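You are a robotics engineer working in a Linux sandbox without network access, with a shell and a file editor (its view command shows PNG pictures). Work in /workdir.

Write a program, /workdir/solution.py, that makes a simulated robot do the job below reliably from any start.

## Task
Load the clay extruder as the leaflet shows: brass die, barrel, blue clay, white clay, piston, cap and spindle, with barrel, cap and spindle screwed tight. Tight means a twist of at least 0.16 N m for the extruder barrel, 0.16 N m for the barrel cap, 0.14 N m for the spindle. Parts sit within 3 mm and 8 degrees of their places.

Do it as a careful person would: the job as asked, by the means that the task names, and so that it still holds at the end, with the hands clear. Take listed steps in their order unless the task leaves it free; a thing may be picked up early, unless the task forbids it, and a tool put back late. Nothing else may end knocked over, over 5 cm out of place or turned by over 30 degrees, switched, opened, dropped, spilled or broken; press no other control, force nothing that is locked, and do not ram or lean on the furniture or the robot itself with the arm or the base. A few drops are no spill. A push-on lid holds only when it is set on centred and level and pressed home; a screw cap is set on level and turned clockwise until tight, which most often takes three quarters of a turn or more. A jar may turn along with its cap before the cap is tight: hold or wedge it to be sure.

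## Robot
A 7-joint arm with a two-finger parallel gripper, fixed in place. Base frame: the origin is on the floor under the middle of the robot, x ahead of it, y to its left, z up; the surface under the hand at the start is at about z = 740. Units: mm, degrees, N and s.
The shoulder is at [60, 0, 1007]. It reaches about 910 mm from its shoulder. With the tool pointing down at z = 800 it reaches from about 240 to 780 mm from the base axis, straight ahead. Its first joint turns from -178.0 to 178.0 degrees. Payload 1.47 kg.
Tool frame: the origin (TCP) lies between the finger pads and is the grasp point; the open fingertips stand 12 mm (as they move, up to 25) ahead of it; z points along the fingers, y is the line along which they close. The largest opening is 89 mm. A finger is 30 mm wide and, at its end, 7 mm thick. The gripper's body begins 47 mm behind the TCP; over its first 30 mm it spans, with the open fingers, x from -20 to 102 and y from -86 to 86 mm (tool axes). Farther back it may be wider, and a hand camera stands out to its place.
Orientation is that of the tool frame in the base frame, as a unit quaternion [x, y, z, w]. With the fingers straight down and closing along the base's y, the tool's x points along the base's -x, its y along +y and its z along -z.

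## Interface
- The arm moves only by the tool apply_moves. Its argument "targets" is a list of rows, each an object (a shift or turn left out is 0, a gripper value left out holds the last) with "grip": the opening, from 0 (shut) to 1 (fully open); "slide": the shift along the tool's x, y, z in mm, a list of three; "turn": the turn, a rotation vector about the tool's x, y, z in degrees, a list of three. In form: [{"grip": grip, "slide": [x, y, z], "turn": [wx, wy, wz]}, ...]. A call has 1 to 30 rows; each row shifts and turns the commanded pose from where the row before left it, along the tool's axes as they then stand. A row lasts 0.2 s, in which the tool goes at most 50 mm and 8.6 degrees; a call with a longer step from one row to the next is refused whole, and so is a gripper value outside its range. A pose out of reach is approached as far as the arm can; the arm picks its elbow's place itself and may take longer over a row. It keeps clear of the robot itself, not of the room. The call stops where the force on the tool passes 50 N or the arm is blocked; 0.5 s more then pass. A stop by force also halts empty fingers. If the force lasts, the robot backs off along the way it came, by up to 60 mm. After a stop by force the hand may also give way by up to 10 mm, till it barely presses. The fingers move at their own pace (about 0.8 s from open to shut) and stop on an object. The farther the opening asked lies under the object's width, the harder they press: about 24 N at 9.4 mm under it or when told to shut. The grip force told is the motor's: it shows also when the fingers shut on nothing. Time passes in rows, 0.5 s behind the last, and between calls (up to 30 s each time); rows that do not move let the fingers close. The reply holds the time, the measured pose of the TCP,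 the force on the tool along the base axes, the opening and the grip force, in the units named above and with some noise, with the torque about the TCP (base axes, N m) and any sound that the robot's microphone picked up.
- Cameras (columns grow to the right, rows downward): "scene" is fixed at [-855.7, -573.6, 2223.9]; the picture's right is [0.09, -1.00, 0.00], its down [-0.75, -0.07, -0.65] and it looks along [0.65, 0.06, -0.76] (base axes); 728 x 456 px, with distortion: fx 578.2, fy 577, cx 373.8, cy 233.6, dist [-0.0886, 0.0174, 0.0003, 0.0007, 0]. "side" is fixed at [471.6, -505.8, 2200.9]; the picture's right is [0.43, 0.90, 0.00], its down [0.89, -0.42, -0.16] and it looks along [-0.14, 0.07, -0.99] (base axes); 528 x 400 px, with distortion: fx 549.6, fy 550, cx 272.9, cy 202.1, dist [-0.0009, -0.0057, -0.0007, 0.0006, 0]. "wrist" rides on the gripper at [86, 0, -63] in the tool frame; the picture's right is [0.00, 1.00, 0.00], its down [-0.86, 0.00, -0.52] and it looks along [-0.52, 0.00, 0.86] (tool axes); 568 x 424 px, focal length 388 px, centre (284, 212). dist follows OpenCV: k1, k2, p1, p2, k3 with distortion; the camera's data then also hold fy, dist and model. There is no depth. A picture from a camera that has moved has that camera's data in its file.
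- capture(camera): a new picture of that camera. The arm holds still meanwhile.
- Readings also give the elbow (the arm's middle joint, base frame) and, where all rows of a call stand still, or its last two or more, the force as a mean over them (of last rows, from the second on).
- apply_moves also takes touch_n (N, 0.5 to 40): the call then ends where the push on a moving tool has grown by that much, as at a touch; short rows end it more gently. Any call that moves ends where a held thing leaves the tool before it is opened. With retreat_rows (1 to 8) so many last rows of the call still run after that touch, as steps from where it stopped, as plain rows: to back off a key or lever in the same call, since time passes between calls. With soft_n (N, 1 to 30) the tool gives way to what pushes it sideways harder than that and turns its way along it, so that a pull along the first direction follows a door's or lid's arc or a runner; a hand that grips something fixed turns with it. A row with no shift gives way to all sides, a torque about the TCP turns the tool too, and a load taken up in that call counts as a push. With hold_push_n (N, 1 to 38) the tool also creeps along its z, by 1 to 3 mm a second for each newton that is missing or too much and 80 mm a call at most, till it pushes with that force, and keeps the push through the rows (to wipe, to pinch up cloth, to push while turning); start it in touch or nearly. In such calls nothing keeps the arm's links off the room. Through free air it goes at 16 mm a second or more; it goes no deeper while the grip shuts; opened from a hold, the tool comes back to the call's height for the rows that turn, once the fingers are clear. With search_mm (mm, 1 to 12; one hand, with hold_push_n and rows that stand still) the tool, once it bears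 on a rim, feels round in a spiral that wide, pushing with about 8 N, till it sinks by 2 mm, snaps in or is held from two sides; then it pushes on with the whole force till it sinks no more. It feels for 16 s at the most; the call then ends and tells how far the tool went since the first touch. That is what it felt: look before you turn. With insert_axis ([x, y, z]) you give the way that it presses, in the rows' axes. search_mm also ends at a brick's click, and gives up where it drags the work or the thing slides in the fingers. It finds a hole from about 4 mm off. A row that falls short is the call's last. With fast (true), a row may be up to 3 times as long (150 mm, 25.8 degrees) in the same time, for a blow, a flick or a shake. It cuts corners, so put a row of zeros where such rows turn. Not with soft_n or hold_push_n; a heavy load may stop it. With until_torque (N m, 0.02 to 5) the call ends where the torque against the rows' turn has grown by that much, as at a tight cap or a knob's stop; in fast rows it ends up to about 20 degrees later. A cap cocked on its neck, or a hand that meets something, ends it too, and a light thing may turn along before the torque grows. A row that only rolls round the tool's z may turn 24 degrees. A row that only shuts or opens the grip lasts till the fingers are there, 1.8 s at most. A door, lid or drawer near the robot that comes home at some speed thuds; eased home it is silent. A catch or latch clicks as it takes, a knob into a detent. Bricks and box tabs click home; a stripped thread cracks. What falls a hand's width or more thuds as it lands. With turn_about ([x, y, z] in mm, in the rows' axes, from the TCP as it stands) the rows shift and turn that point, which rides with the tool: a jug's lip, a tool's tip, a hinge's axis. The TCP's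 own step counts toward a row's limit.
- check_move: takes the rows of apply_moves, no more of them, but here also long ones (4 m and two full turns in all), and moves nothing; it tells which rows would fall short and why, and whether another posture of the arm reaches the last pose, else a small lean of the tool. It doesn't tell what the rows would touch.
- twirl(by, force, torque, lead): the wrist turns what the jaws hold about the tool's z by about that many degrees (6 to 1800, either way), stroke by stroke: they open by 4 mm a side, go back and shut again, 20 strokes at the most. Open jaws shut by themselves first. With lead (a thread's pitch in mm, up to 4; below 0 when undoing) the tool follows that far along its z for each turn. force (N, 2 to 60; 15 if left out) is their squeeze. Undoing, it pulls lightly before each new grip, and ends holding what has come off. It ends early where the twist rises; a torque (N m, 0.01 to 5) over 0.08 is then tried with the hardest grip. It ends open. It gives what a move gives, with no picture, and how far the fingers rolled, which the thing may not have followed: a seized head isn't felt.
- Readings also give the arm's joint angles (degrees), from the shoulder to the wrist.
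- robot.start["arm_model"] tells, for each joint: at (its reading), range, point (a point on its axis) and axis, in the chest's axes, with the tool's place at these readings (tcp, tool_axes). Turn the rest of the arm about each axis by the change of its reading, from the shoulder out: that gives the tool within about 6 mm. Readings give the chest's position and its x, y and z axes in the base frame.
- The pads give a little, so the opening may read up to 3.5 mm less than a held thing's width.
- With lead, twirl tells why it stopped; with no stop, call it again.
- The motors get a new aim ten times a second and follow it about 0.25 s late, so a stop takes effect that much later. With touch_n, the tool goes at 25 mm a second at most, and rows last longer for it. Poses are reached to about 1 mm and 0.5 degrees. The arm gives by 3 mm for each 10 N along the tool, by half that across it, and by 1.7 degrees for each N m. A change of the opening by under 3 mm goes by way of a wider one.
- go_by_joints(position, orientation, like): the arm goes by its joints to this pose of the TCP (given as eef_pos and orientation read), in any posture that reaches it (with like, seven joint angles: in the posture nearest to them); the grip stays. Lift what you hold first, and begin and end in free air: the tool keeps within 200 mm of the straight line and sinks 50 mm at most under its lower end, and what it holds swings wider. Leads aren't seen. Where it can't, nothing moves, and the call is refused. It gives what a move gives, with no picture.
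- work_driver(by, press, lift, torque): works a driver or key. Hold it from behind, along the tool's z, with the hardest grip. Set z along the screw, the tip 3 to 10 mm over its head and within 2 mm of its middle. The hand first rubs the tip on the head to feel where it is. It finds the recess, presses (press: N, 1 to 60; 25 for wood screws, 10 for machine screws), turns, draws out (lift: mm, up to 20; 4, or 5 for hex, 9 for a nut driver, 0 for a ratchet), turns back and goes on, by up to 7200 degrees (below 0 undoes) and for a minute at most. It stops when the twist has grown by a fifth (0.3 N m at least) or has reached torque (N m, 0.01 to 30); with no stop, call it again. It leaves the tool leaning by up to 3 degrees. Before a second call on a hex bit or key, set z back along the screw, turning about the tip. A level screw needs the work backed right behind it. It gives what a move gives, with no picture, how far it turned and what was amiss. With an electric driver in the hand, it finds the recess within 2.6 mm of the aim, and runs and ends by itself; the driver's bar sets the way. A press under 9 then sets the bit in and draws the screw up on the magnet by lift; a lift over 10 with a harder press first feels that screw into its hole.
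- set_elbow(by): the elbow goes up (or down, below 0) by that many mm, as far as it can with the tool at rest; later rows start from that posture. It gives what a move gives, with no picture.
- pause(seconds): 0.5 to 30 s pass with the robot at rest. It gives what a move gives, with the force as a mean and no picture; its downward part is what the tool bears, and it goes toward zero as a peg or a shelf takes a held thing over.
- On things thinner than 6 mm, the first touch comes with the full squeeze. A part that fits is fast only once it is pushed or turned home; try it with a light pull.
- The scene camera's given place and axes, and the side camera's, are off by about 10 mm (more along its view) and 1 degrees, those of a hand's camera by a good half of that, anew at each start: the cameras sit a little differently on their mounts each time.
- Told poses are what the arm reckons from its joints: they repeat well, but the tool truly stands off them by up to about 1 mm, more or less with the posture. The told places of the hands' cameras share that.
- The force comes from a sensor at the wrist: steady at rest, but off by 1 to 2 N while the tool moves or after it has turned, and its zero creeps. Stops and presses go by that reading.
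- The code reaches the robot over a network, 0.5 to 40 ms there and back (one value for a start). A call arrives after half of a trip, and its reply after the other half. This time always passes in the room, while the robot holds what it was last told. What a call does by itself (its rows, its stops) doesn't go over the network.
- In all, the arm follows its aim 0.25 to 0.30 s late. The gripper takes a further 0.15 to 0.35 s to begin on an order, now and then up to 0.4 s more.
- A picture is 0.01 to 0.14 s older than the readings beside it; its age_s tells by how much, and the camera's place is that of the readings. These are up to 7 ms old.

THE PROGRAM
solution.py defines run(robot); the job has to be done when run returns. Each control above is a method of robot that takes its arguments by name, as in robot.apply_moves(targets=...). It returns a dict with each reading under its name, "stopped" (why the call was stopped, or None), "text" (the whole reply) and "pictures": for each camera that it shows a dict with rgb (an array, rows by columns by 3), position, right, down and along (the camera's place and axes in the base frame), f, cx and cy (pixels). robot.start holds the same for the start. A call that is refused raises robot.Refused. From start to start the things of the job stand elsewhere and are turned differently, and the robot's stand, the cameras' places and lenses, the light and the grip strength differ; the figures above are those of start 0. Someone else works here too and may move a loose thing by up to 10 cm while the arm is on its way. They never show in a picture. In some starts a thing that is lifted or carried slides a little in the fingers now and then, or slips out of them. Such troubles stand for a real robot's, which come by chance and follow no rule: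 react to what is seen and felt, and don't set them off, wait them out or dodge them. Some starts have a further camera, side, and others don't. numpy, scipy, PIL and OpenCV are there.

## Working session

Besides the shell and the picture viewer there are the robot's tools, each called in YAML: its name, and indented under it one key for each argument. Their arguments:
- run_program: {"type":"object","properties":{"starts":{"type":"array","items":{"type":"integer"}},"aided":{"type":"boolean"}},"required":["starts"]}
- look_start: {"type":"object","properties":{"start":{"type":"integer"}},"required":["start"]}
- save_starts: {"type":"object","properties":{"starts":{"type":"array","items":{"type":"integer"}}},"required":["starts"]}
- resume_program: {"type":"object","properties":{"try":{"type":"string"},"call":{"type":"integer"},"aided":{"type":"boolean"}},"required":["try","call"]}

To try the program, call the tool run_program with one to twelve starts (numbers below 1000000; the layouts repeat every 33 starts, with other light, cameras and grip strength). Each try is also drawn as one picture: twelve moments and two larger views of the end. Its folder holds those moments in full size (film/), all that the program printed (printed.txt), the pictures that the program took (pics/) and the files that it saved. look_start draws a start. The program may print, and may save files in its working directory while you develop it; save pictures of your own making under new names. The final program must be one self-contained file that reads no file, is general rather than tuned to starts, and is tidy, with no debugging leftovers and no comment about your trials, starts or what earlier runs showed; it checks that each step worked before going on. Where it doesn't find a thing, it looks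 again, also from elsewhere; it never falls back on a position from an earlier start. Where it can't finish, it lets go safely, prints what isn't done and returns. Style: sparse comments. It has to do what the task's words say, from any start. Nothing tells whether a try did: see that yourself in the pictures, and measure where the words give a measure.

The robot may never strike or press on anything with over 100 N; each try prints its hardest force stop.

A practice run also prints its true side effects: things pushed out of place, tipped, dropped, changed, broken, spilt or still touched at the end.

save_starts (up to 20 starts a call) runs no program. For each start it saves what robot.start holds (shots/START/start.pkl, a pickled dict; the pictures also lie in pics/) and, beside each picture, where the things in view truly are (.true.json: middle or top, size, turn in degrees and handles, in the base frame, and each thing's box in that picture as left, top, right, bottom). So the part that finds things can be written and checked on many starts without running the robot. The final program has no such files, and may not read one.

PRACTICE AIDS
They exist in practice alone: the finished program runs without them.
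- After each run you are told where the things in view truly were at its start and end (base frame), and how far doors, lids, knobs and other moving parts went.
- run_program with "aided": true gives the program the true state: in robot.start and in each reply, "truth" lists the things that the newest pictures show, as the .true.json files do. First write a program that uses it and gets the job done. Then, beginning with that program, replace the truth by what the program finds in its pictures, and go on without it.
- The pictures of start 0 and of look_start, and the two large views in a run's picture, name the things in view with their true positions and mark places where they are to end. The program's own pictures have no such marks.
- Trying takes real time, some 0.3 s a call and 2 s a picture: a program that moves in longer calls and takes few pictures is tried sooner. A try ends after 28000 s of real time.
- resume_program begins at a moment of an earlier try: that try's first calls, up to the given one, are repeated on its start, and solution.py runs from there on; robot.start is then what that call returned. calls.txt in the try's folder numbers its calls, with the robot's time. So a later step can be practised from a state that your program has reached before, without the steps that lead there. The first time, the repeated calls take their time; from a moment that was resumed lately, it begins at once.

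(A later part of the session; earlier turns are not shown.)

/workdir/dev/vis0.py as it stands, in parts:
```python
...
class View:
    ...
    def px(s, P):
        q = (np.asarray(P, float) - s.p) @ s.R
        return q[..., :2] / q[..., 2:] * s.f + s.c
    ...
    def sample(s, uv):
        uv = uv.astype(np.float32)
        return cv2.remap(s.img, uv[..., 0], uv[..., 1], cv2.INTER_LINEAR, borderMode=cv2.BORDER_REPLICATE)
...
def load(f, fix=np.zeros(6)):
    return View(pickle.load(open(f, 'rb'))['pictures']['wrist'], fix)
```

run_program:
  starts: [12,13,14,15,16,17,18,19,20,21,22,23]
  aided: true

```text
start 12: the program ran to its end; ended at 14 s after 14 calls; force stops 0; side effects: none; picture: runs/012_start12/film.png
truly, at the start (base frame, mm): brass die middle [220.0, 505.0, 774.0], turned -62.0 degrees; blue clay slug middle [565.0, 241.0, 753.0], turned 107.0 degrees; white clay slug middle [368.0, 342.0, 753.0], turned 137.0 degrees; piston middle [517.0, 512.0, 751.0], turned 124.0 degrees; extruder barrel middle [432.0, 208.0, 792.0], turned 125.0 degrees; barrel cap middle [580.0, 445.0, 755.0], turned 155.0 degrees; spindle middle [442.0, 464.0, 763.0], turned 84.0 degrees
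truly, at the end (base frame, mm): brass die middle [220.0, 505.0, 774.0], turned -62.0 degrees; blue clay slug middle [565.0, 241.0, 753.0], turned 107.0 degrees; white clay slug middle [368.0, 342.0, 753.0], turned 137.0 degrees; piston middle [517.0, 512.0, 751.0], turned 124.0 degrees; extruder barrel middle [432.0, 208.0, 792.0], turned 125.0 degrees; barrel cap middle [580.0, 445.0, 755.0], turned 155.0 degrees; spindle middle [442.0, 464.0, 763.0], turned 84.0 degrees

start 13: the program ran to its end; ended at 15 s after 14 calls; force stops 0; side effects: none; picture: runs/012_start13/film.png
truly, at the start (base frame, mm): brass die middle [577.0, -375.0, 774.0], turned -117.0 degrees; blue clay slug middle [363.0, -350.0, 753.0], turned -125.0 degrees; white clay slug middle [82.0, -540.0, 753.0], turned -40.0 degrees; piston middle [417.0, -311.0, 751.0], turned 21.0 degrees; extruder barrel middle [322.0, -457.0, 792.0], turned 47.0 degrees; barrel cap middle [222.0, -495.0, 755.0], turned -118.0 degrees; spindle middle [415.0, -511.0, 763.0], turned 16.0 degrees; black die middle [554.0, -419.0, 774.0], turned -117.0 degrees; steel die middle [600.0, -330.0, 774.0], turned -117.0 degrees; die rack middle [565.0, -397.0, 758.0], turned -117.0 degrees
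truly, at the end (base frame, mm): brass die middle [577.0, -375.0, 774.0], turned -117.0 degrees; blue clay slug middle [363.0, -350.0, 753.0], turned -125.0 degrees; white clay slug middle [82.0, -540.0, 753.0], turned -40.0 degrees; piston middle [417.0, -311.0, 751.0], turned 21.0 degrees; extruder barrel middle [322.0, -457.0, 792.0], turned 47.0 degrees; barrel cap middle [222.0, -495.0, 755.0], turned -118.0 degrees; spindle middle [415.0, -511.0, 763.0], turned 16.0 degrees

start 14: the program ran to its end; ended at 14 s after 14 calls; force stops 0; side effects: none; picture: runs/012_start14/film.png
truly, at the start (base frame, mm): brass die middle [298.0, 617.0, 774.0], turned -54.0 degrees; blue clay slug middle [465.0, 244.0, 753.0], turned 45.0 degrees; white clay slug middle [194.0, 339.0, 753.0], turned -110.0 degrees; piston middle [133.0, 443.0, 751.0], turned 9.0 degrees; extruder barrel middle [315.0, 281.0, 792.0], turned -122.0 degrees; barrel cap middle [318.0, 445.0, 755.0], turned 140.0 degrees; spindle middle [346.0, 117.0, 763.0], turned -42.0 degrees; black die middle [328.0, 576.0, 774.0], turned -54.0 degrees; steel die middle [269.0, 657.0, 774.0], turned -54.0 degrees; die rack middle [313.0, 596.0, 758.0], turned -54.0 degrees
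truly, at the end (base frame, mm): brass die middle [298.0, 617.0, 774.0], turned -54.0 degrees; blue clay slug middle [465.0, 244.0, 753.0], turned 45.0 degrees; white clay slug middle [194.0, 339.0, 753.0], turned -110.0 degrees; piston middle [133.0, 443.0, 751.0], turned 9.0 degrees; extruder barrel middle [315.0, 281.0, 792.0], turned -122.0 degrees; barrel cap middle [318.0, 445.0, 755.0], turned 140.0 degrees; spindle middle [346.0, 117.0, 763.0], turned -42.0 degrees; leaflet middle [635.0, 343.0, 873.0], turned -43.0 degrees

start 15: the program ran to its end; ended at 15 s after 14 calls; force stops 0; side effects: none; picture: runs/012_start15/film.png
truly, at the start (base frame, mm): brass die middle [471.0, 595.0, 774.0], turned -43.0 degrees; blue clay slug middle [571.0, 20.0, 753.0], turned -19.0 degrees; white clay slug middle [634.0, 108.0, 753.0], turned 95.0 degrees; piston middle [403.0, 342.0, 751.0], turned 32.0 degrees; extruder barrel middle [664.0, 329.0, 792.0], turned 56.0 degrees; barrel cap middle [537.0, 198.0, 755.0], turned 111.0 degrees; spindle middle [233.0, 540.0, 763.0], turned 7.0 degrees
truly, at the end (base frame, mm): brass die middle [471.0, 595.0, 774.0], turned -43.0 degrees; blue clay slug middle [571.0, 20.0, 753.0], turned -19.0 degrees; white clay slug middle [634.0, 108.0, 753.0], turned 95.0 degrees; piston middle [403.0, 342.0, 751.0], turned 32.0 degrees; extruder barrel middle [664.0, 329.0, 792.0], turned 56.0 degrees; barrel cap middle [537.0, 198.0, 755.0], turned 111.0 degrees; spindle middle [233.0, 540.0, 763.0], turned 7.0 degrees

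start 16: the program ran to its end; ended at 15 s after 14 calls; force stops 0; side effects: none; picture: runs/012_start16/film.png
truly, at the start (base frame, mm): brass die middle [365.0, 532.0, 774.0], turned -46.0 degrees; blue clay slug middle [583.0, 263.0, 753.0], turned -10.0 degrees; white clay slug middle [429.0, 231.0, 753.0], turned -92.0 degrees; piston middle [205.0, 534.0, 751.0], turned 118.0 degrees; extruder barrel middle [499.0, 532.0, 792.0], turned 174.0 degrees; barrel cap middle [589.0, 102.0, 755.0], turned -49.0 degrees; spindle middle [242.0, 448.0, 763.0], turned -164.0 degrees; black die middle [399.0, 496.0, 774.0], turned -46.0 degrees; steel die middle [330.0, 568.0, 774.0], turned -46.0 degrees; die rack middle [382.0, 514.0, 758.0], turned -46.0 degrees
truly, at the end (base frame, mm): brass die middle [365.0, 532.0, 774.0], turned -46.0 degrees; blue clay slug middle [583.0, 263.0, 753.0], turned -10.0 degrees; white clay slug middle [429.0, 231.0, 753.0], turned -92.0 degrees; piston middle [205.0, 534.0, 751.0], turned 118.0 degrees; extruder barrel middle [499.0, 532.0, 792.0], turned 174.0 degrees; barrel cap middle [589.0, 102.0, 755.0], turned -49.0 degrees; spindle middle [242.0, 448.0, 763.0], turned -164.0 degrees

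start 17: the program ran to its end; ended at 15 s after 14 calls; force stops 0; side effects: none; picture: runs/012_start17/film.png
truly, at the start (base frame, mm): brass die middle [248.0, 520.0, 774.0], turned -42.0 degrees; blue clay slug middle [250.0, 301.0, 753.0], turned -105.0 degrees; white clay slug middle [487.0, 190.0, 753.0], turned 29.0 degrees; piston middle [293.0, 370.0, 751.0], turned -149.0 degrees; extruder barrel middle [530.0, 112.0, 792.0], turned 105.0 degrees; barrel cap middle [591.0, -25.0, 755.0], turned -59.0 degrees; spindle middle [420.0, 470.0, 763.0], turned -138.0 degrees
truly, at the end (base frame, mm): brass die middle [248.0, 520.0, 774.0], turned -42.0 degrees; blue clay slug middle [250.0, 301.0, 753.0], turned -105.0 degrees; white clay slug middle [487.0, 190.0, 753.0], turned 29.0 degrees; piston middle [293.0, 370.0, 751.0], turned -149.0 degrees; extruder barrel middle [530.0, 112.0, 792.0], turned 105.0 degrees; barrel cap middle [591.0, -25.0, 755.0], turned -59.0 degrees; spindle middle [420.0, 470.0, 763.0], turned -138.0 degrees

start 18: the program ran to its end; ended at 16 s after 14 calls; force stops 0; side effects: none; picture: runs/012_start18/film.png
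truly, at the start (base frame, mm): brass die middle [246.0, 436.0, 774.0], turned -56.0 degrees; blue clay slug middle [719.0, 120.0, 753.0], turned -55.0 degrees; white clay slug middle [585.0, 14.0, 753.0], turned 2.0 degrees; piston middle [245.0, 291.0, 751.0], turned 70.0 degrees; extruder barrel middle [561.0, 195.0, 792.0], turned -70.0 degrees; barrel cap middle [662.0, 179.0, 755.0], turned 47.0 degrees; spindle middle [379.0, 265.0, 763.0], turned 134.0 degrees; black die middle [273.0, 395.0, 774.0], turned -56.0 degrees; die rack middle [259.0, 416.0, 758.0], turned -56.0 degrees; steel die middle [218.0, 478.0, 774.0], turned -56.0 degrees
truly, at the end (base frame, mm): brass die middle [246.0, 436.0, 774.0], turned -56.0 degrees; blue clay slug middle [719.0, 120.0, 753.0], turned -55.0 degrees; white clay slug middle [585.0, 14.0, 753.0], turned 2.0 degrees; piston middle [245.0, 291.0, 751.0], turned 70.0 degrees; extruder barrel middle [561.0, 195.0, 792.0], turned -70.0 degrees; barrel cap middle [662.0, 179.0, 755.0], turned 47.0 degrees; spindle middle [379.0, 265.0, 763.0], turned 134.0 degrees

start 19: the program ran to its end; ended at 12 s after 14 calls; force stops 0; side effects: none; picture: runs/012_start19/film.png
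truly, at the start (base frame, mm): brass die middle [235.0, 394.0, 774.0], turned -54.0 degrees; blue clay slug middle [554.0, 216.0, 753.0], turned -2.0 degrees; white clay slug middle [477.0, 190.0, 753.0], turned 22.0 degrees; piston middle [296.0, 201.0, 751.0], turned 118.0 degrees; extruder barrel middle [206.0, 559.0, 792.0], turned 104.0 degrees; barrel cap middle [455.0, 94.0, 755.0], turned -37.0 degrees; spindle middle [425.0, 426.0, 763.0], turned 130.0 degrees; steel die middle [206.0, 435.0, 774.0], turned -54.0 degrees; black die middle [265.0, 354.0, 774.0], turned -54.0 degrees; die rack middle [250.0, 374.0, 758.0], turned -54.0 degrees
truly, at the end (base frame, mm): brass die middle [235.0, 394.0, 774.0], turned -54.0 degrees; blue clay slug middle [554.0, 216.0, 753.0], turned -2.0 degrees; white clay slug middle [477.0, 190.0, 753.0], turned 22.0 degrees; piston middle [296.0, 201.0, 751.0], turned 118.0 degrees; extruder barrel middle [206.0, 559.0, 792.0], turned 104.0 degrees; barrel cap middle [455.0, 94.0, 755.0], turned -37.0 degrees; spindle middle [425.0, 426.0, 763.0], turned 130.0 degrees

start 20: the program ran to its end; ended at 15 s after 14 calls; force stops 0; side effects: none; picture: runs/012_start20/film.png
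truly, at the start (base frame, mm): brass die middle [329.0, 507.0, 774.0], turned -51.0 degrees; blue clay slug middle [526.0, 192.0, 753.0], turned -41.0 degrees; white clay slug middle [683.0, 70.0, 753.0], turned -100.0 degrees; piston middle [440.0, 312.0, 751.0], turned -110.0 degrees; extruder barrel middle [528.0, 525.0, 792.0], turned -82.0 degrees; barrel cap middle [597.0, 174.0, 755.0], turned -38.0 degrees; spindle middle [311.0, 331.0, 763.0], turned 34.0 degrees; black die middle [361.0, 468.0, 774.0], turned -51.0 degrees; die rack middle [345.0, 488.0, 758.0], turned -51.0 degrees; steel die middle [298.0, 546.0, 774.0], turned -51.0 degrees
truly, at the end (base frame, mm): brass die middle [329.0, 507.0, 774.0], turned -51.0 degrees; blue clay slug middle [526.0, 192.0, 753.0], turned -41.0 degrees; white clay slug middle [683.0, 70.0, 753.0], turned -100.0 degrees; piston middle [440.0, 312.0, 751.0], turned -110.0 degrees; extruder barrel middle [528.0, 525.0, 792.0], turned -82.0 degrees; barrel cap middle [597.0, 174.0, 755.0], turned -38.0 degrees; spindle middle [311.0, 331.0, 763.0], turned 34.0 degrees

start 21: the program ran to its end; ended at 16 s after 14 calls; force stops 0; side effects: none; picture: runs/012_start21/film.png
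truly, at the start (base frame, mm): brass die middle [410.0, 752.0, 774.0], turned -57.0 degrees; blue clay slug middle [578.0, 194.0, 753.0], turned -116.0 degrees; white clay slug middle [383.0, 445.0, 753.0], turned 109.0 degrees; piston middle [445.0, 508.0, 751.0], turned -142.0 degrees; extruder barrel middle [540.0, 363.0, 792.0], turned 28.0 degrees; barrel cap middle [736.0, 151.0, 755.0], turned 39.0 degrees; spindle middle [266.0, 557.0, 763.0], turned -104.0 degrees; leaflet middle [821.0, 345.0, 873.0], turned -39.0 degrees
truly, at the end (base frame, mm): brass die middle [410.0, 752.0, 774.0], turned -57.0 degrees; blue clay slug middle [578.0, 194.0, 753.0], turned -116.0 degrees; white clay slug middle [383.0, 445.0, 753.0], turned 109.0 degrees; piston middle [445.0, 508.0, 751.0], turned -142.0 degrees; extruder barrel middle [540.0, 363.0, 792.0], turned 28.0 degrees; barrel cap middle [736.0, 151.0, 755.0], turned 39.0 degrees; spindle middle [266.0, 557.0, 763.0], turned -104.0 degrees

start 22: the program ran to its end; ended at 17 s after 14 calls; force stops 0; side effects: none; picture: runs/012_start22/film.png
truly, at the start (base frame, mm): brass die middle [188.0, 572.0, 774.0], turned -46.0 degrees; blue clay slug middle [258.0, 289.0, 753.0], turned 126.0 degrees; white clay slug middle [413.0, 91.0, 753.0], turned 5.0 degrees; piston middle [221.0, 364.0, 751.0], turned 111.0 degrees; extruder barrel middle [370.0, 465.0, 792.0], turned -43.0 degrees; barrel cap middle [476.0, 256.0, 755.0], turned 18.0 degrees; spindle middle [132.0, 504.0, 763.0], turned 62.0 degrees; leaflet middle [739.0, 254.0, 873.0], turned -42.0 degrees; black die middle [223.0, 535.0, 774.0], turned -46.0 degrees; die rack middle [206.0, 554.0, 758.0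], turned -46.0 degrees
truly, at the end (base frame, mm): brass die middle [188.0, 572.0, 774.0], turned -46.0 degrees; blue clay slug middle [258.0, 289.0, 753.0], turned 126.0 degrees; white clay slug middle [413.0, 91.0, 753.0], turned 5.0 degrees; piston middle [221.0, 364.0, 751.0], turned 111.0 degrees; extruder barrel middle [370.0, 465.0, 792.0], turned -43.0 degrees; barrel cap middle [476.0, 256.0, 755.0], turned 18.0 degrees; spindle middle [132.0, 504.0, 763.0], turned 62.0 degrees; steel die middle [154.0, 608.0, 774.0], turned -46.0 degrees; black die middle [223.0, 535.0, 774.0], turned -46.0 degrees

start 23: the program ran to its end; ended at 16 s after 14 calls; force stops 0; side effects: none; picture: runs/012_start23/film.png
truly, at the start (base frame, mm): brass die middle [234.0, 474.0, 774.0], turned -66.0 degrees; blue clay slug middle [426.0, 154.0, 753.0], turned 144.0 degrees; white clay slug middle [321.0, 265.0, 753.0], turned -80.0 degrees; piston middle [373.0, 196.0, 751.0], turned 37.0 degrees; extruder barrel middle [613.0, 448.0, 792.0], turned 157.0 degrees; barrel cap middle [683.0, 84.0, 755.0], turned 97.0 degrees; spindle middle [533.0, 360.0, 771.0], turned -48.0 degrees; black die middle [254.0, 428.0, 774.0], turned -66.0 degrees; die rack middle [244.0, 451.0, 758.0], turned -66.0 degrees; steel die middle [214.0, 520.0, 774.0], turned -66.0 degrees
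truly, at the end (base frame, mm): brass die middle [234.0, 474.0, 774.0], turned -66.0 degrees; blue clay slug middle [426.0, 154.0, 753.0], turned 144.0 degrees; white clay slug middle [321.0, 265.0, 753.0], turned -80.0 degrees; piston middle [373.0, 196.0, 751.0], turned 37.0 degrees; extruder barrel middle [613.0, 448.0, 792.0], turned 157.0 degrees; barrel cap middle [683.0, 84.0, 755.0], turned 97.0 degrees; spindle middle [533.0, 360.0, 771.0], turned -48.0 degrees; steel die middle [214.0, 520.0, 774.0], turned -66.0 degrees
```

```bash
cd /workdir/dev; cat > mos.py <<'E'
from vis0 import *
import sys
def mosaic(d):
    V=[load(f) for f in sorted(glob.glob(d+'/v?.pkl'))]
    az=np.mean([np.arctan2(v.p[1],v.p[0]-60) for v in V])
    u=np.array([np.cos(az),np.sin(az)]); w=np.array([u[1],-u[0]])
    a,b=np.meshgrid(np.arange(-800,800,2.5),np.arange(1050,50,-2.5))
    P=np.concatenate([np.array([60,0])+a[...,None]*w+b[...,None]*u,np.full(a.shape+(1,),740)],-1)
    out=np.zeros(a.shape+(3,)); best=np.full(a.shape,1e9)
    for v in V:
        uv=v.px(P); ok=(uv[...,0]>0)&(uv[...,0]<567)&(uv[...,1]>0)&(uv[...,1]<423)&~((uv[...,1]>270)&(np.abs(uv[...,0]-284)>100))
        dd=np.where(ok,np.linalg.norm(P[...,:2]-v.p[:2],axis=-1),2e9); m=dd<best; best[m]=dd[m]; out[m]=v.sample(uv)[m]
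    return out[...,::-1].astype(np.uint8)
ds=[glob.glob('../runs/01[123]_start%s'%k)[0] for k in sys.argv[1:]]
ims=[mosaic(d) for d in ds]
cv2.imwrite('../pics/v.png',np.vstack([np.hstack(ims[i:i+3]) for i in range(0,len(ims),3)]))
E
python3 mos.py 0 1 2 3 5 8 11 17 21
```

```text
(no output)
```

View /workdir/pics/v.png

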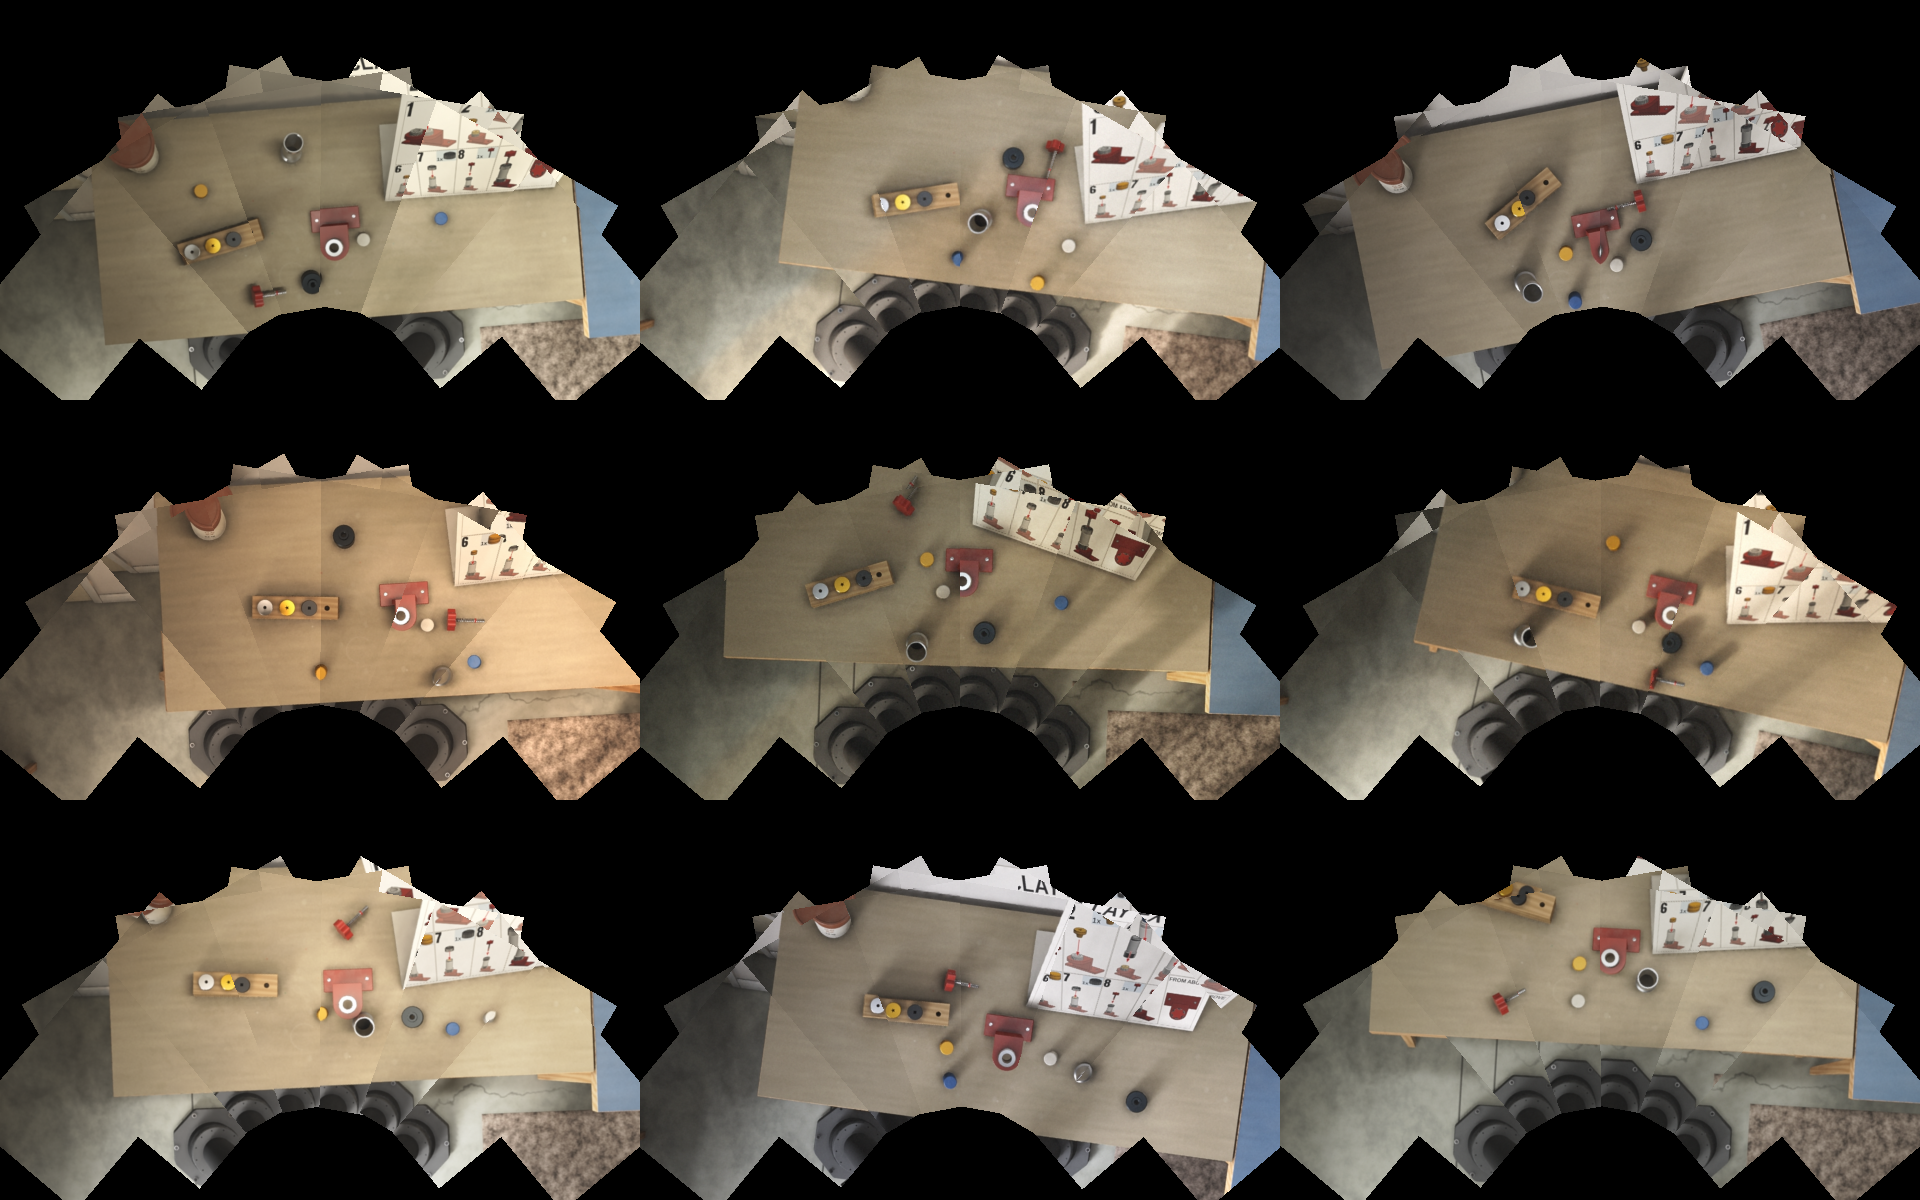

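```bash
cd /workdir; ls dev runs; cat dev/base.py
```

```text
dev:
base.py
cal0.py
e1.py
e2.py
e3.py
e4.py
e5.py
e6.py
e7.py
e8.py
fix0.npy
mos.py
vis0.py

runs:
003_start0
004_start3
005_start0
006_start0
007_start0
008_start0
009_start0
010_start0
011_start0
011_start1
011_start10
011_start11
011_start2
011_start3
011_start4
011_start5
011_start6
011_start7
011_start8
011_start9
012_start12
012_start13
012_start14
012_start15
012_start16
012_start17
012_start18
012_start19
012_start20
012_start21
012_start22
012_start23
import numpy as np, cv2, json, pickle
from scipy.spatial.transform import Rotation as Rot

def print(*a):
    with open('log.txt', 'a') as f: f.write(' '.join(map(str, a)) + '\n')
KNOWN = ['stopped', 'text', 'clock', 'eef_pos', 'orientation', 'ft_force', 'moment', 'finger_gap', 'grip_force', 'joint angles', 'elbow', "joints allow a turn about the tool's z of", 'chest position', 'chest axes', 'truth', 'pictures']
CAM_T = np.array([86.0, 0, -63.0])
def down(yaw):
    c, s = np.cos(np.radians(yaw)), np.sin(np.radians(yaw))
    x = np.array([c, s, 0]); z = np.array([0, 0, -1.0])
    return np.column_stack([x, np.cross(z, x), z])

class Arm:
    def __init__(s, robot):
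        s.r = robot; s.last = robot.start; s.n = 0; s.log = []
        s.sync()
    def sync(s):
        s.p = np.array(s.last['eef_pos'], float); s.R = Rot.from_quat(s.last['orientation']).as_matrix()
    def note(s, rep, tag=''):
        s.last = rep; s.n += 1; s.sync()
        print(s.n, tag, 't', rep['clock'], 'p', rep['eef_pos'], 'yaw %.1f' % np.degrees(np.arctan2(s.R[1,0], s.R[0,0])), 'F', rep['ft_force'], 'M', rep['moment'], 'gap', rep['finger_gap'], rep['grip_force'], 'STOP' if rep['stopped'] else '', (rep['stopped'] or '')[:60], {k: v for k, v in rep.items() if k not in KNOWN + ['mean force'] and not k.startswith('stopped')} or '')
        return rep
    def rows(s, p, R, step=45, ang=8.0, grip=None):
        p = np.array(p, float)
        e0, e1 = angles(s.R), angles(R)
        e0[0] = azimuth(s.p) - s.last['joint angles'][6] + wrap(e0[0] - azimuth(s.p) + s.last['joint angles'][6])
        if abs(wrap(e1[0] - e0[0])) < 3: e1[0] = e0[0] + wrap(e1[0] - e0[0])
        else: e1[0] = azimuth(p) + wrap(e1[0] - azimuth(p))
        n = max(1, int(np.ceil(max(np.linalg.norm(p - s.p) / step, np.linalg.norm(e1 - e0) / ang))))
        out = []; Rk = s.R.copy()
        for k in range(1, n + 1):
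            Rn = tilted(*(e0 + (e1 - e0) * k / n))
            row = {'slide': (Rk.T @ (p - s.p) / n).tolist(), 'turn': Rot.from_matrix(Rk.T @ Rn).as_rotvec(degrees=True).tolist()}
            if grip is not None: row['grip'] = grip
            out.append(row); Rk = Rn
        return out
    def go(s, p, R=None, step=45, grip=None, **kw):
        R = s.R if R is None else R
        rows = s.rows(p, R, step, grip=grip)
        for i in range(0, len(rows), 30):
            rep = s.note(s.r.apply_moves(targets=rows[i:i+30], **kw), 'go %s' % np.round(p, 1))
            if rep['stopped']: break
            assert 'out of reach' not in rep['text'], rep['text']
        return rep
    def fine(s, p, R=None, **kw):
        R = s.R if R is None else R
        s.go(p, R, **kw)
        for i in range(3):
            if np.linalg.norm(s.p - p) < 0.4: break
            s.go(p, R)
    def tr(s, *names):
        rep = s.r.capture(camera='wrist')
        for t in rep['truth']:
            if any(n in t['name'] for n in names): print('   TRUE', t['name'], t['centre'], 'yaw', t['yaw'], 'tilt', t['tilt'], t['foot_top_z'])
    def grip(s, g):
        return s.note(s.r.apply_moves(targets=[{'grip': g}]), 'grip')
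    def snap(s, name=None, cam='wrist'):
        rep = s.r.capture(camera=cam)
        pic = rep['pictures'][cam]
        if name:
            pickle.dump(rep, open(name + '.pkl', 'wb'))
            cv2.imwrite(name + '.png', pic['rgb'][..., ::-1])
        return pic
def look_pose(target, dist, R):
    along = R @ np.array([-0.5164, 0, 0.8564])
    return np.array(target) - dist * along - R @ CAM_T
FLIP = np.diag([1.0, -1, -1])
def tilted(yaw, tilt=0, lean=0):
    return Rot.from_euler('ZYX', [yaw, -tilt, lean], degrees=True).as_matrix() @ FLIP
def angles(R):
    return Rot.from_matrix(R @ FLIP).as_euler('ZYX', degrees=True) * [1, -1, 1]
def wrap(a): return (a + 180) % 360 - 180
def azimuth(p): return np.degrees(np.arctan2(p[1], p[0] - 60))
```

```bash
cd /workdir; cat dev/vis0.py; cat dev/cal0.py; cat dev/e8.py; cat dev/mos.py
```

```text
import numpy as np, cv2, pickle, glob
from scipy.spatial.transform import Rotation as Rot
from scipy.optimize import least_squares
class View:
    def __init__(s, pic, fix=np.zeros(6)):
        s.pic = pic; s.rgb = pic['rgb']; s.f = pic['f']; s.c = np.array([pic['cx'], pic['cy']])
        u, _, vt = np.linalg.svd(np.column_stack([pic['right'], pic['down'], pic['along']]))
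        s.R0 = u @ vt; s.p0 = np.array(pic['position'], float); s.set(fix)
        s.img = cv2.GaussianBlur(s.rgb.astype(np.float32), (0, 0), 0.7)
    def set(s, fix):
        s.R = s.R0 @ Rot.from_rotvec(np.radians(fix[3:6])).as_matrix(); s.p = s.p0 + s.R0 @ fix[:3]
        if len(fix) > 6: s.f = s.pic['f'] * (1 + fix[6] / 100)
    def px(s, P):
        q = (np.asarray(P, float) - s.p) @ s.R
        return q[..., :2] / q[..., 2:] * s.f + s.c
    def at(s, uv, z):
        uv = np.asarray(uv, float)
        d = np.concatenate([(uv - s.c) / s.f, np.ones(uv.shape[:-1] + (1,))], -1) @ s.R.T
        return s.p + d * ((z - s.p[2]) / d[..., 2:])
    def sample(s, uv):
        uv = uv.astype(np.float32)
        return cv2.remap(s.img, uv[..., 0], uv[..., 1], cv2.INTER_LINEAR, borderMode=cv2.BORDER_REPLICATE)
    def flat(s, xy, z, half, res):
        g = np.arange(-half, half + res / 2, res)
        X, Y = np.meshgrid(g + xy[0], g + xy[1])
        return s.sample(s.px(np.stack([X, Y, np.full_like(X, z)], -1))), g
def ring_score(im, radii, res):
    gx = cv2.Sobel(im, cv2.CV_32F, 1, 0) / 8; gy = cv2.Sobel(im, cv2.CV_32F, 0, 1) / 8
    a = (gx * gx - gy * gy).sum(-1); b = (2 * gx * gy).sum(-1); m = (gx * gx + gy * gy).sum(-1)
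    w = 1 / (m + 60)
    n = int(max(radii) / res + 3); y, x = np.mgrid[-n:n + 1, -n:n + 1]; rr = np.hypot(x, y); ph = np.arctan2(y, x)
    k = sum(np.exp(-0.5 * ((rr - r / res) / 0.9) ** 2) / r for r in radii); k /= k.sum()
    return cv2.filter2D(a * w, -1, k * np.cos(2 * ph)) + cv2.filter2D(b * w, -1, k * np.sin(2 * ph))
def coarse(v, xy, z, radii, reach=15, res=0.5):
    im, g = v.flat(xy, z, reach + max(radii) + 3, res)
    sc = ring_score(im, radii, res); ok = np.abs(g) <= reach
    sc = np.where(ok[:, None] & ok[None], sc, -1)
    j, i = np.unravel_index(sc.argmax(), sc.shape)
    return np.array([xy[0] + g[i], xy[1] + g[j]]), sc[j, i]
def circle(xy, z, r, n=72):
    t = np.arange(n) * 2 * np.pi / n
    return np.column_stack([xy[0] + r * np.cos(t), xy[1] + r * np.sin(t), np.full(n, z)])
def edges(v, P, reach=3):
    uv = v.px(P); t = np.roll(uv, -1, 0) - np.roll(uv, 1, 0); t /= np.linalg.norm(t, axis=1)[:, None]
    nrm = t[:, ::-1] * [1, -1]; o = np.arange(-reach - 0.5, reach + 0.6, 0.25)
    pr = sum(v.sample(uv[:, None] + nrm[:, None] * o[None, :, None] + k * t[:, None]) for k in (-1, 0, 1)) / 3
    g = np.linalg.norm(pr[:, 4:] - pr[:, :-4], axis=-1); oo = o[2:-2]
    i = g.argmax(1); good = (i > 0) & (i < len(oo) - 1) & (g.max(1) > 6)
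    w = np.clip(g - 0.7 * g.max(1)[:, None], 0, None) * (np.abs(oo[None] - oo[i][:, None]) < 1.6)
    d = (w * oo).sum(1) / (w.sum(1) + 1e-9)
    return (uv + nrm * d[:, None])[good]
def radial(v, uv, xy, z, r):
    P = v.at(uv, z); d = P[:, :2] - xy; rr = np.linalg.norm(d, axis=1)
    Q = P.copy(); Q[:, :2] = xy + d / rr[:, None] * r
    return np.sign(rr - r) * np.linalg.norm(v.px(Q) - uv, axis=1)
def load(f, fix=np.zeros(6)):
    return View(pickle.load(open(f, 'rb'))['pictures']['wrist'], fix)
from vis0 import *
D='../runs/005_start0/'
V=[load(D+'s%d.pkl'%k) for k in range(12)]
def bundle(V, x0, free_f=False):
    x=x0.copy()
    for it in range(4):
        obs=[]
        for v in V:
            v.set(x[5:]); c=x[:2]
            if it<2: c,sc=coarse(v,x[:2],x[2],x[3:5],15 if it==0 else 4)
            obs.append([edges(v,circle(c,x[2],r),2.5 if it<3 else 1.5) for r in x[3:5]])
        def res(x):
            out=[]
            for v,o in zip(V,obs):
                v.set(x[5:])
                for uv,r in zip(o,x[3:5]): out.append(radial(v,uv,x[:2],x[2],r))
            return np.concatenate(out)
        s=least_squares(res,x,loss='cauchy' if it else 'soft_l1',f_scale=0.5); x=s.x
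    print(np.round(x,2),'med',np.median(np.abs(s.fun)).round(2))
    for v,o in zip(V,obs):
        v.set(x[5:])
        s=least_squares(lambda c:np.concatenate([radial(v,uv,c,x[2],r) for uv,r in zip(o,x[3:5])]),x[:2],loss='cauchy',f_scale=.5)
        print(np.round(s.x-x[:2],2),end=' ')
    print()
    return x
x=bundle(V,np.array([303,-381,805,19,11,0,0,0,0,0,0.]))
np.save('fix0.npy',x[5:])
bundle(V,np.append(x,0))
bundle([V[i] for i in (1,4,9,5)],x)
bundle([V[i] for i in (0,2,3,6,7)],x)
fix=x[5:]
# radial edge profiles from the top views, and heights from oblique ones
for name,c,z,r in (('cap',[295,-258],770,12),('cap',[295,-258],762,26),('die',[545,-170],786,18),('piston',[652,-251],762,16),('barrel',[538,-466],845,18),('blue',[147,-578],767,16)):
    W=[load(f,fix) for f in sorted(glob.glob(D+name+'?.pkl'))]
    v=W[0]; cc,sc=coarse(v,c,z,[r],5,0.25)
    rs=np.arange(2,30,0.1); prof=np.array([np.median(v.sample(v.px(circle(cc,z,q))[None])[0],0) for q in rs])
    g=np.linalg.norm(np.gradient(prof,axis=0),axis=1)*10
    pk=[(round(rs[i],1),int(g[i])) for i in range(1,len(rs)-1) if g[i]>g[i-1] and g[i]>=g[i+1] and g[i]>12]
    print(name,z,cc,pk,[coarse(w,c,z,[r],5,0.25)[0]-c for w in W[1:]])
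def run(robot):
    a = Arm(robot)
    az0 = azimuth(a.p)
    azs = [az0 + 20 * k for k in range(-9, 10)]
    azs = [z for z in azs if (-12 <= z <= 108 if az0 > 0 else -108 <= z <= 12)]
    if abs(azs[0] - az0) > abs(azs[-1] - az0): azs = azs[::-1]
    a.go([a.p[0], a.p[1], 1130])
    for k, az in enumerate([az0] + azs):
        R = tilted(az, 31); u = np.array([np.cos(np.radians(az)), np.sin(np.radians(az)), 0])
        p = np.array([60, 0, 1250]) + 560 * u - R @ CAM_T
        a.go(p, R); print(a.last['joint angles'])
        if k == 0:
            pass
        else: a.snap('v%d' % k)
from vis0 import *
import sys
def mosaic(d):
    V=[load(f) for f in sorted(glob.glob(d+'/v?.pkl'))]
    az=np.mean([np.arctan2(v.p[1],v.p[0]-60) for v in V])
    u=np.array([np.cos(az),np.sin(az)]); w=np.array([u[1],-u[0]])
    a,b=np.meshgrid(np.arange(-800,800,2.5),np.arange(1050,50,-2.5))
    P=np.concatenate([np.array([60,0])+a[...,None]*w+b[...,None]*u,np.full(a.shape+(1,),740)],-1)
    out=np.zeros(a.shape+(3,)); best=np.full(a.shape,1e9)
    for v in V:
        uv=v.px(P); ok=(uv[...,0]>0)&(uv[...,0]<567)&(uv[...,1]>0)&(uv[...,1]<423)&~((uv[...,1]>270)&(np.abs(uv[...,0]-284)>100))
        dd=np.where(ok,np.linalg.norm(P[...,:2]-v.p[:2],axis=-1),2e9); m=dd<best; best[m]=dd[m]; out[m]=v.sample(uv)[m]
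    return out[...,::-1].astype(np.uint8)
ds=[glob.glob('../runs/01[123]_start%s'%k)[0] for k in sys.argv[1:]]
ims=[mosaic(d) for d in ds]
cv2.imwrite('../pics/v.png',np.vstack([np.hstack(ims[i:i+3]) for i in range(0,len(ims),3)]))
```

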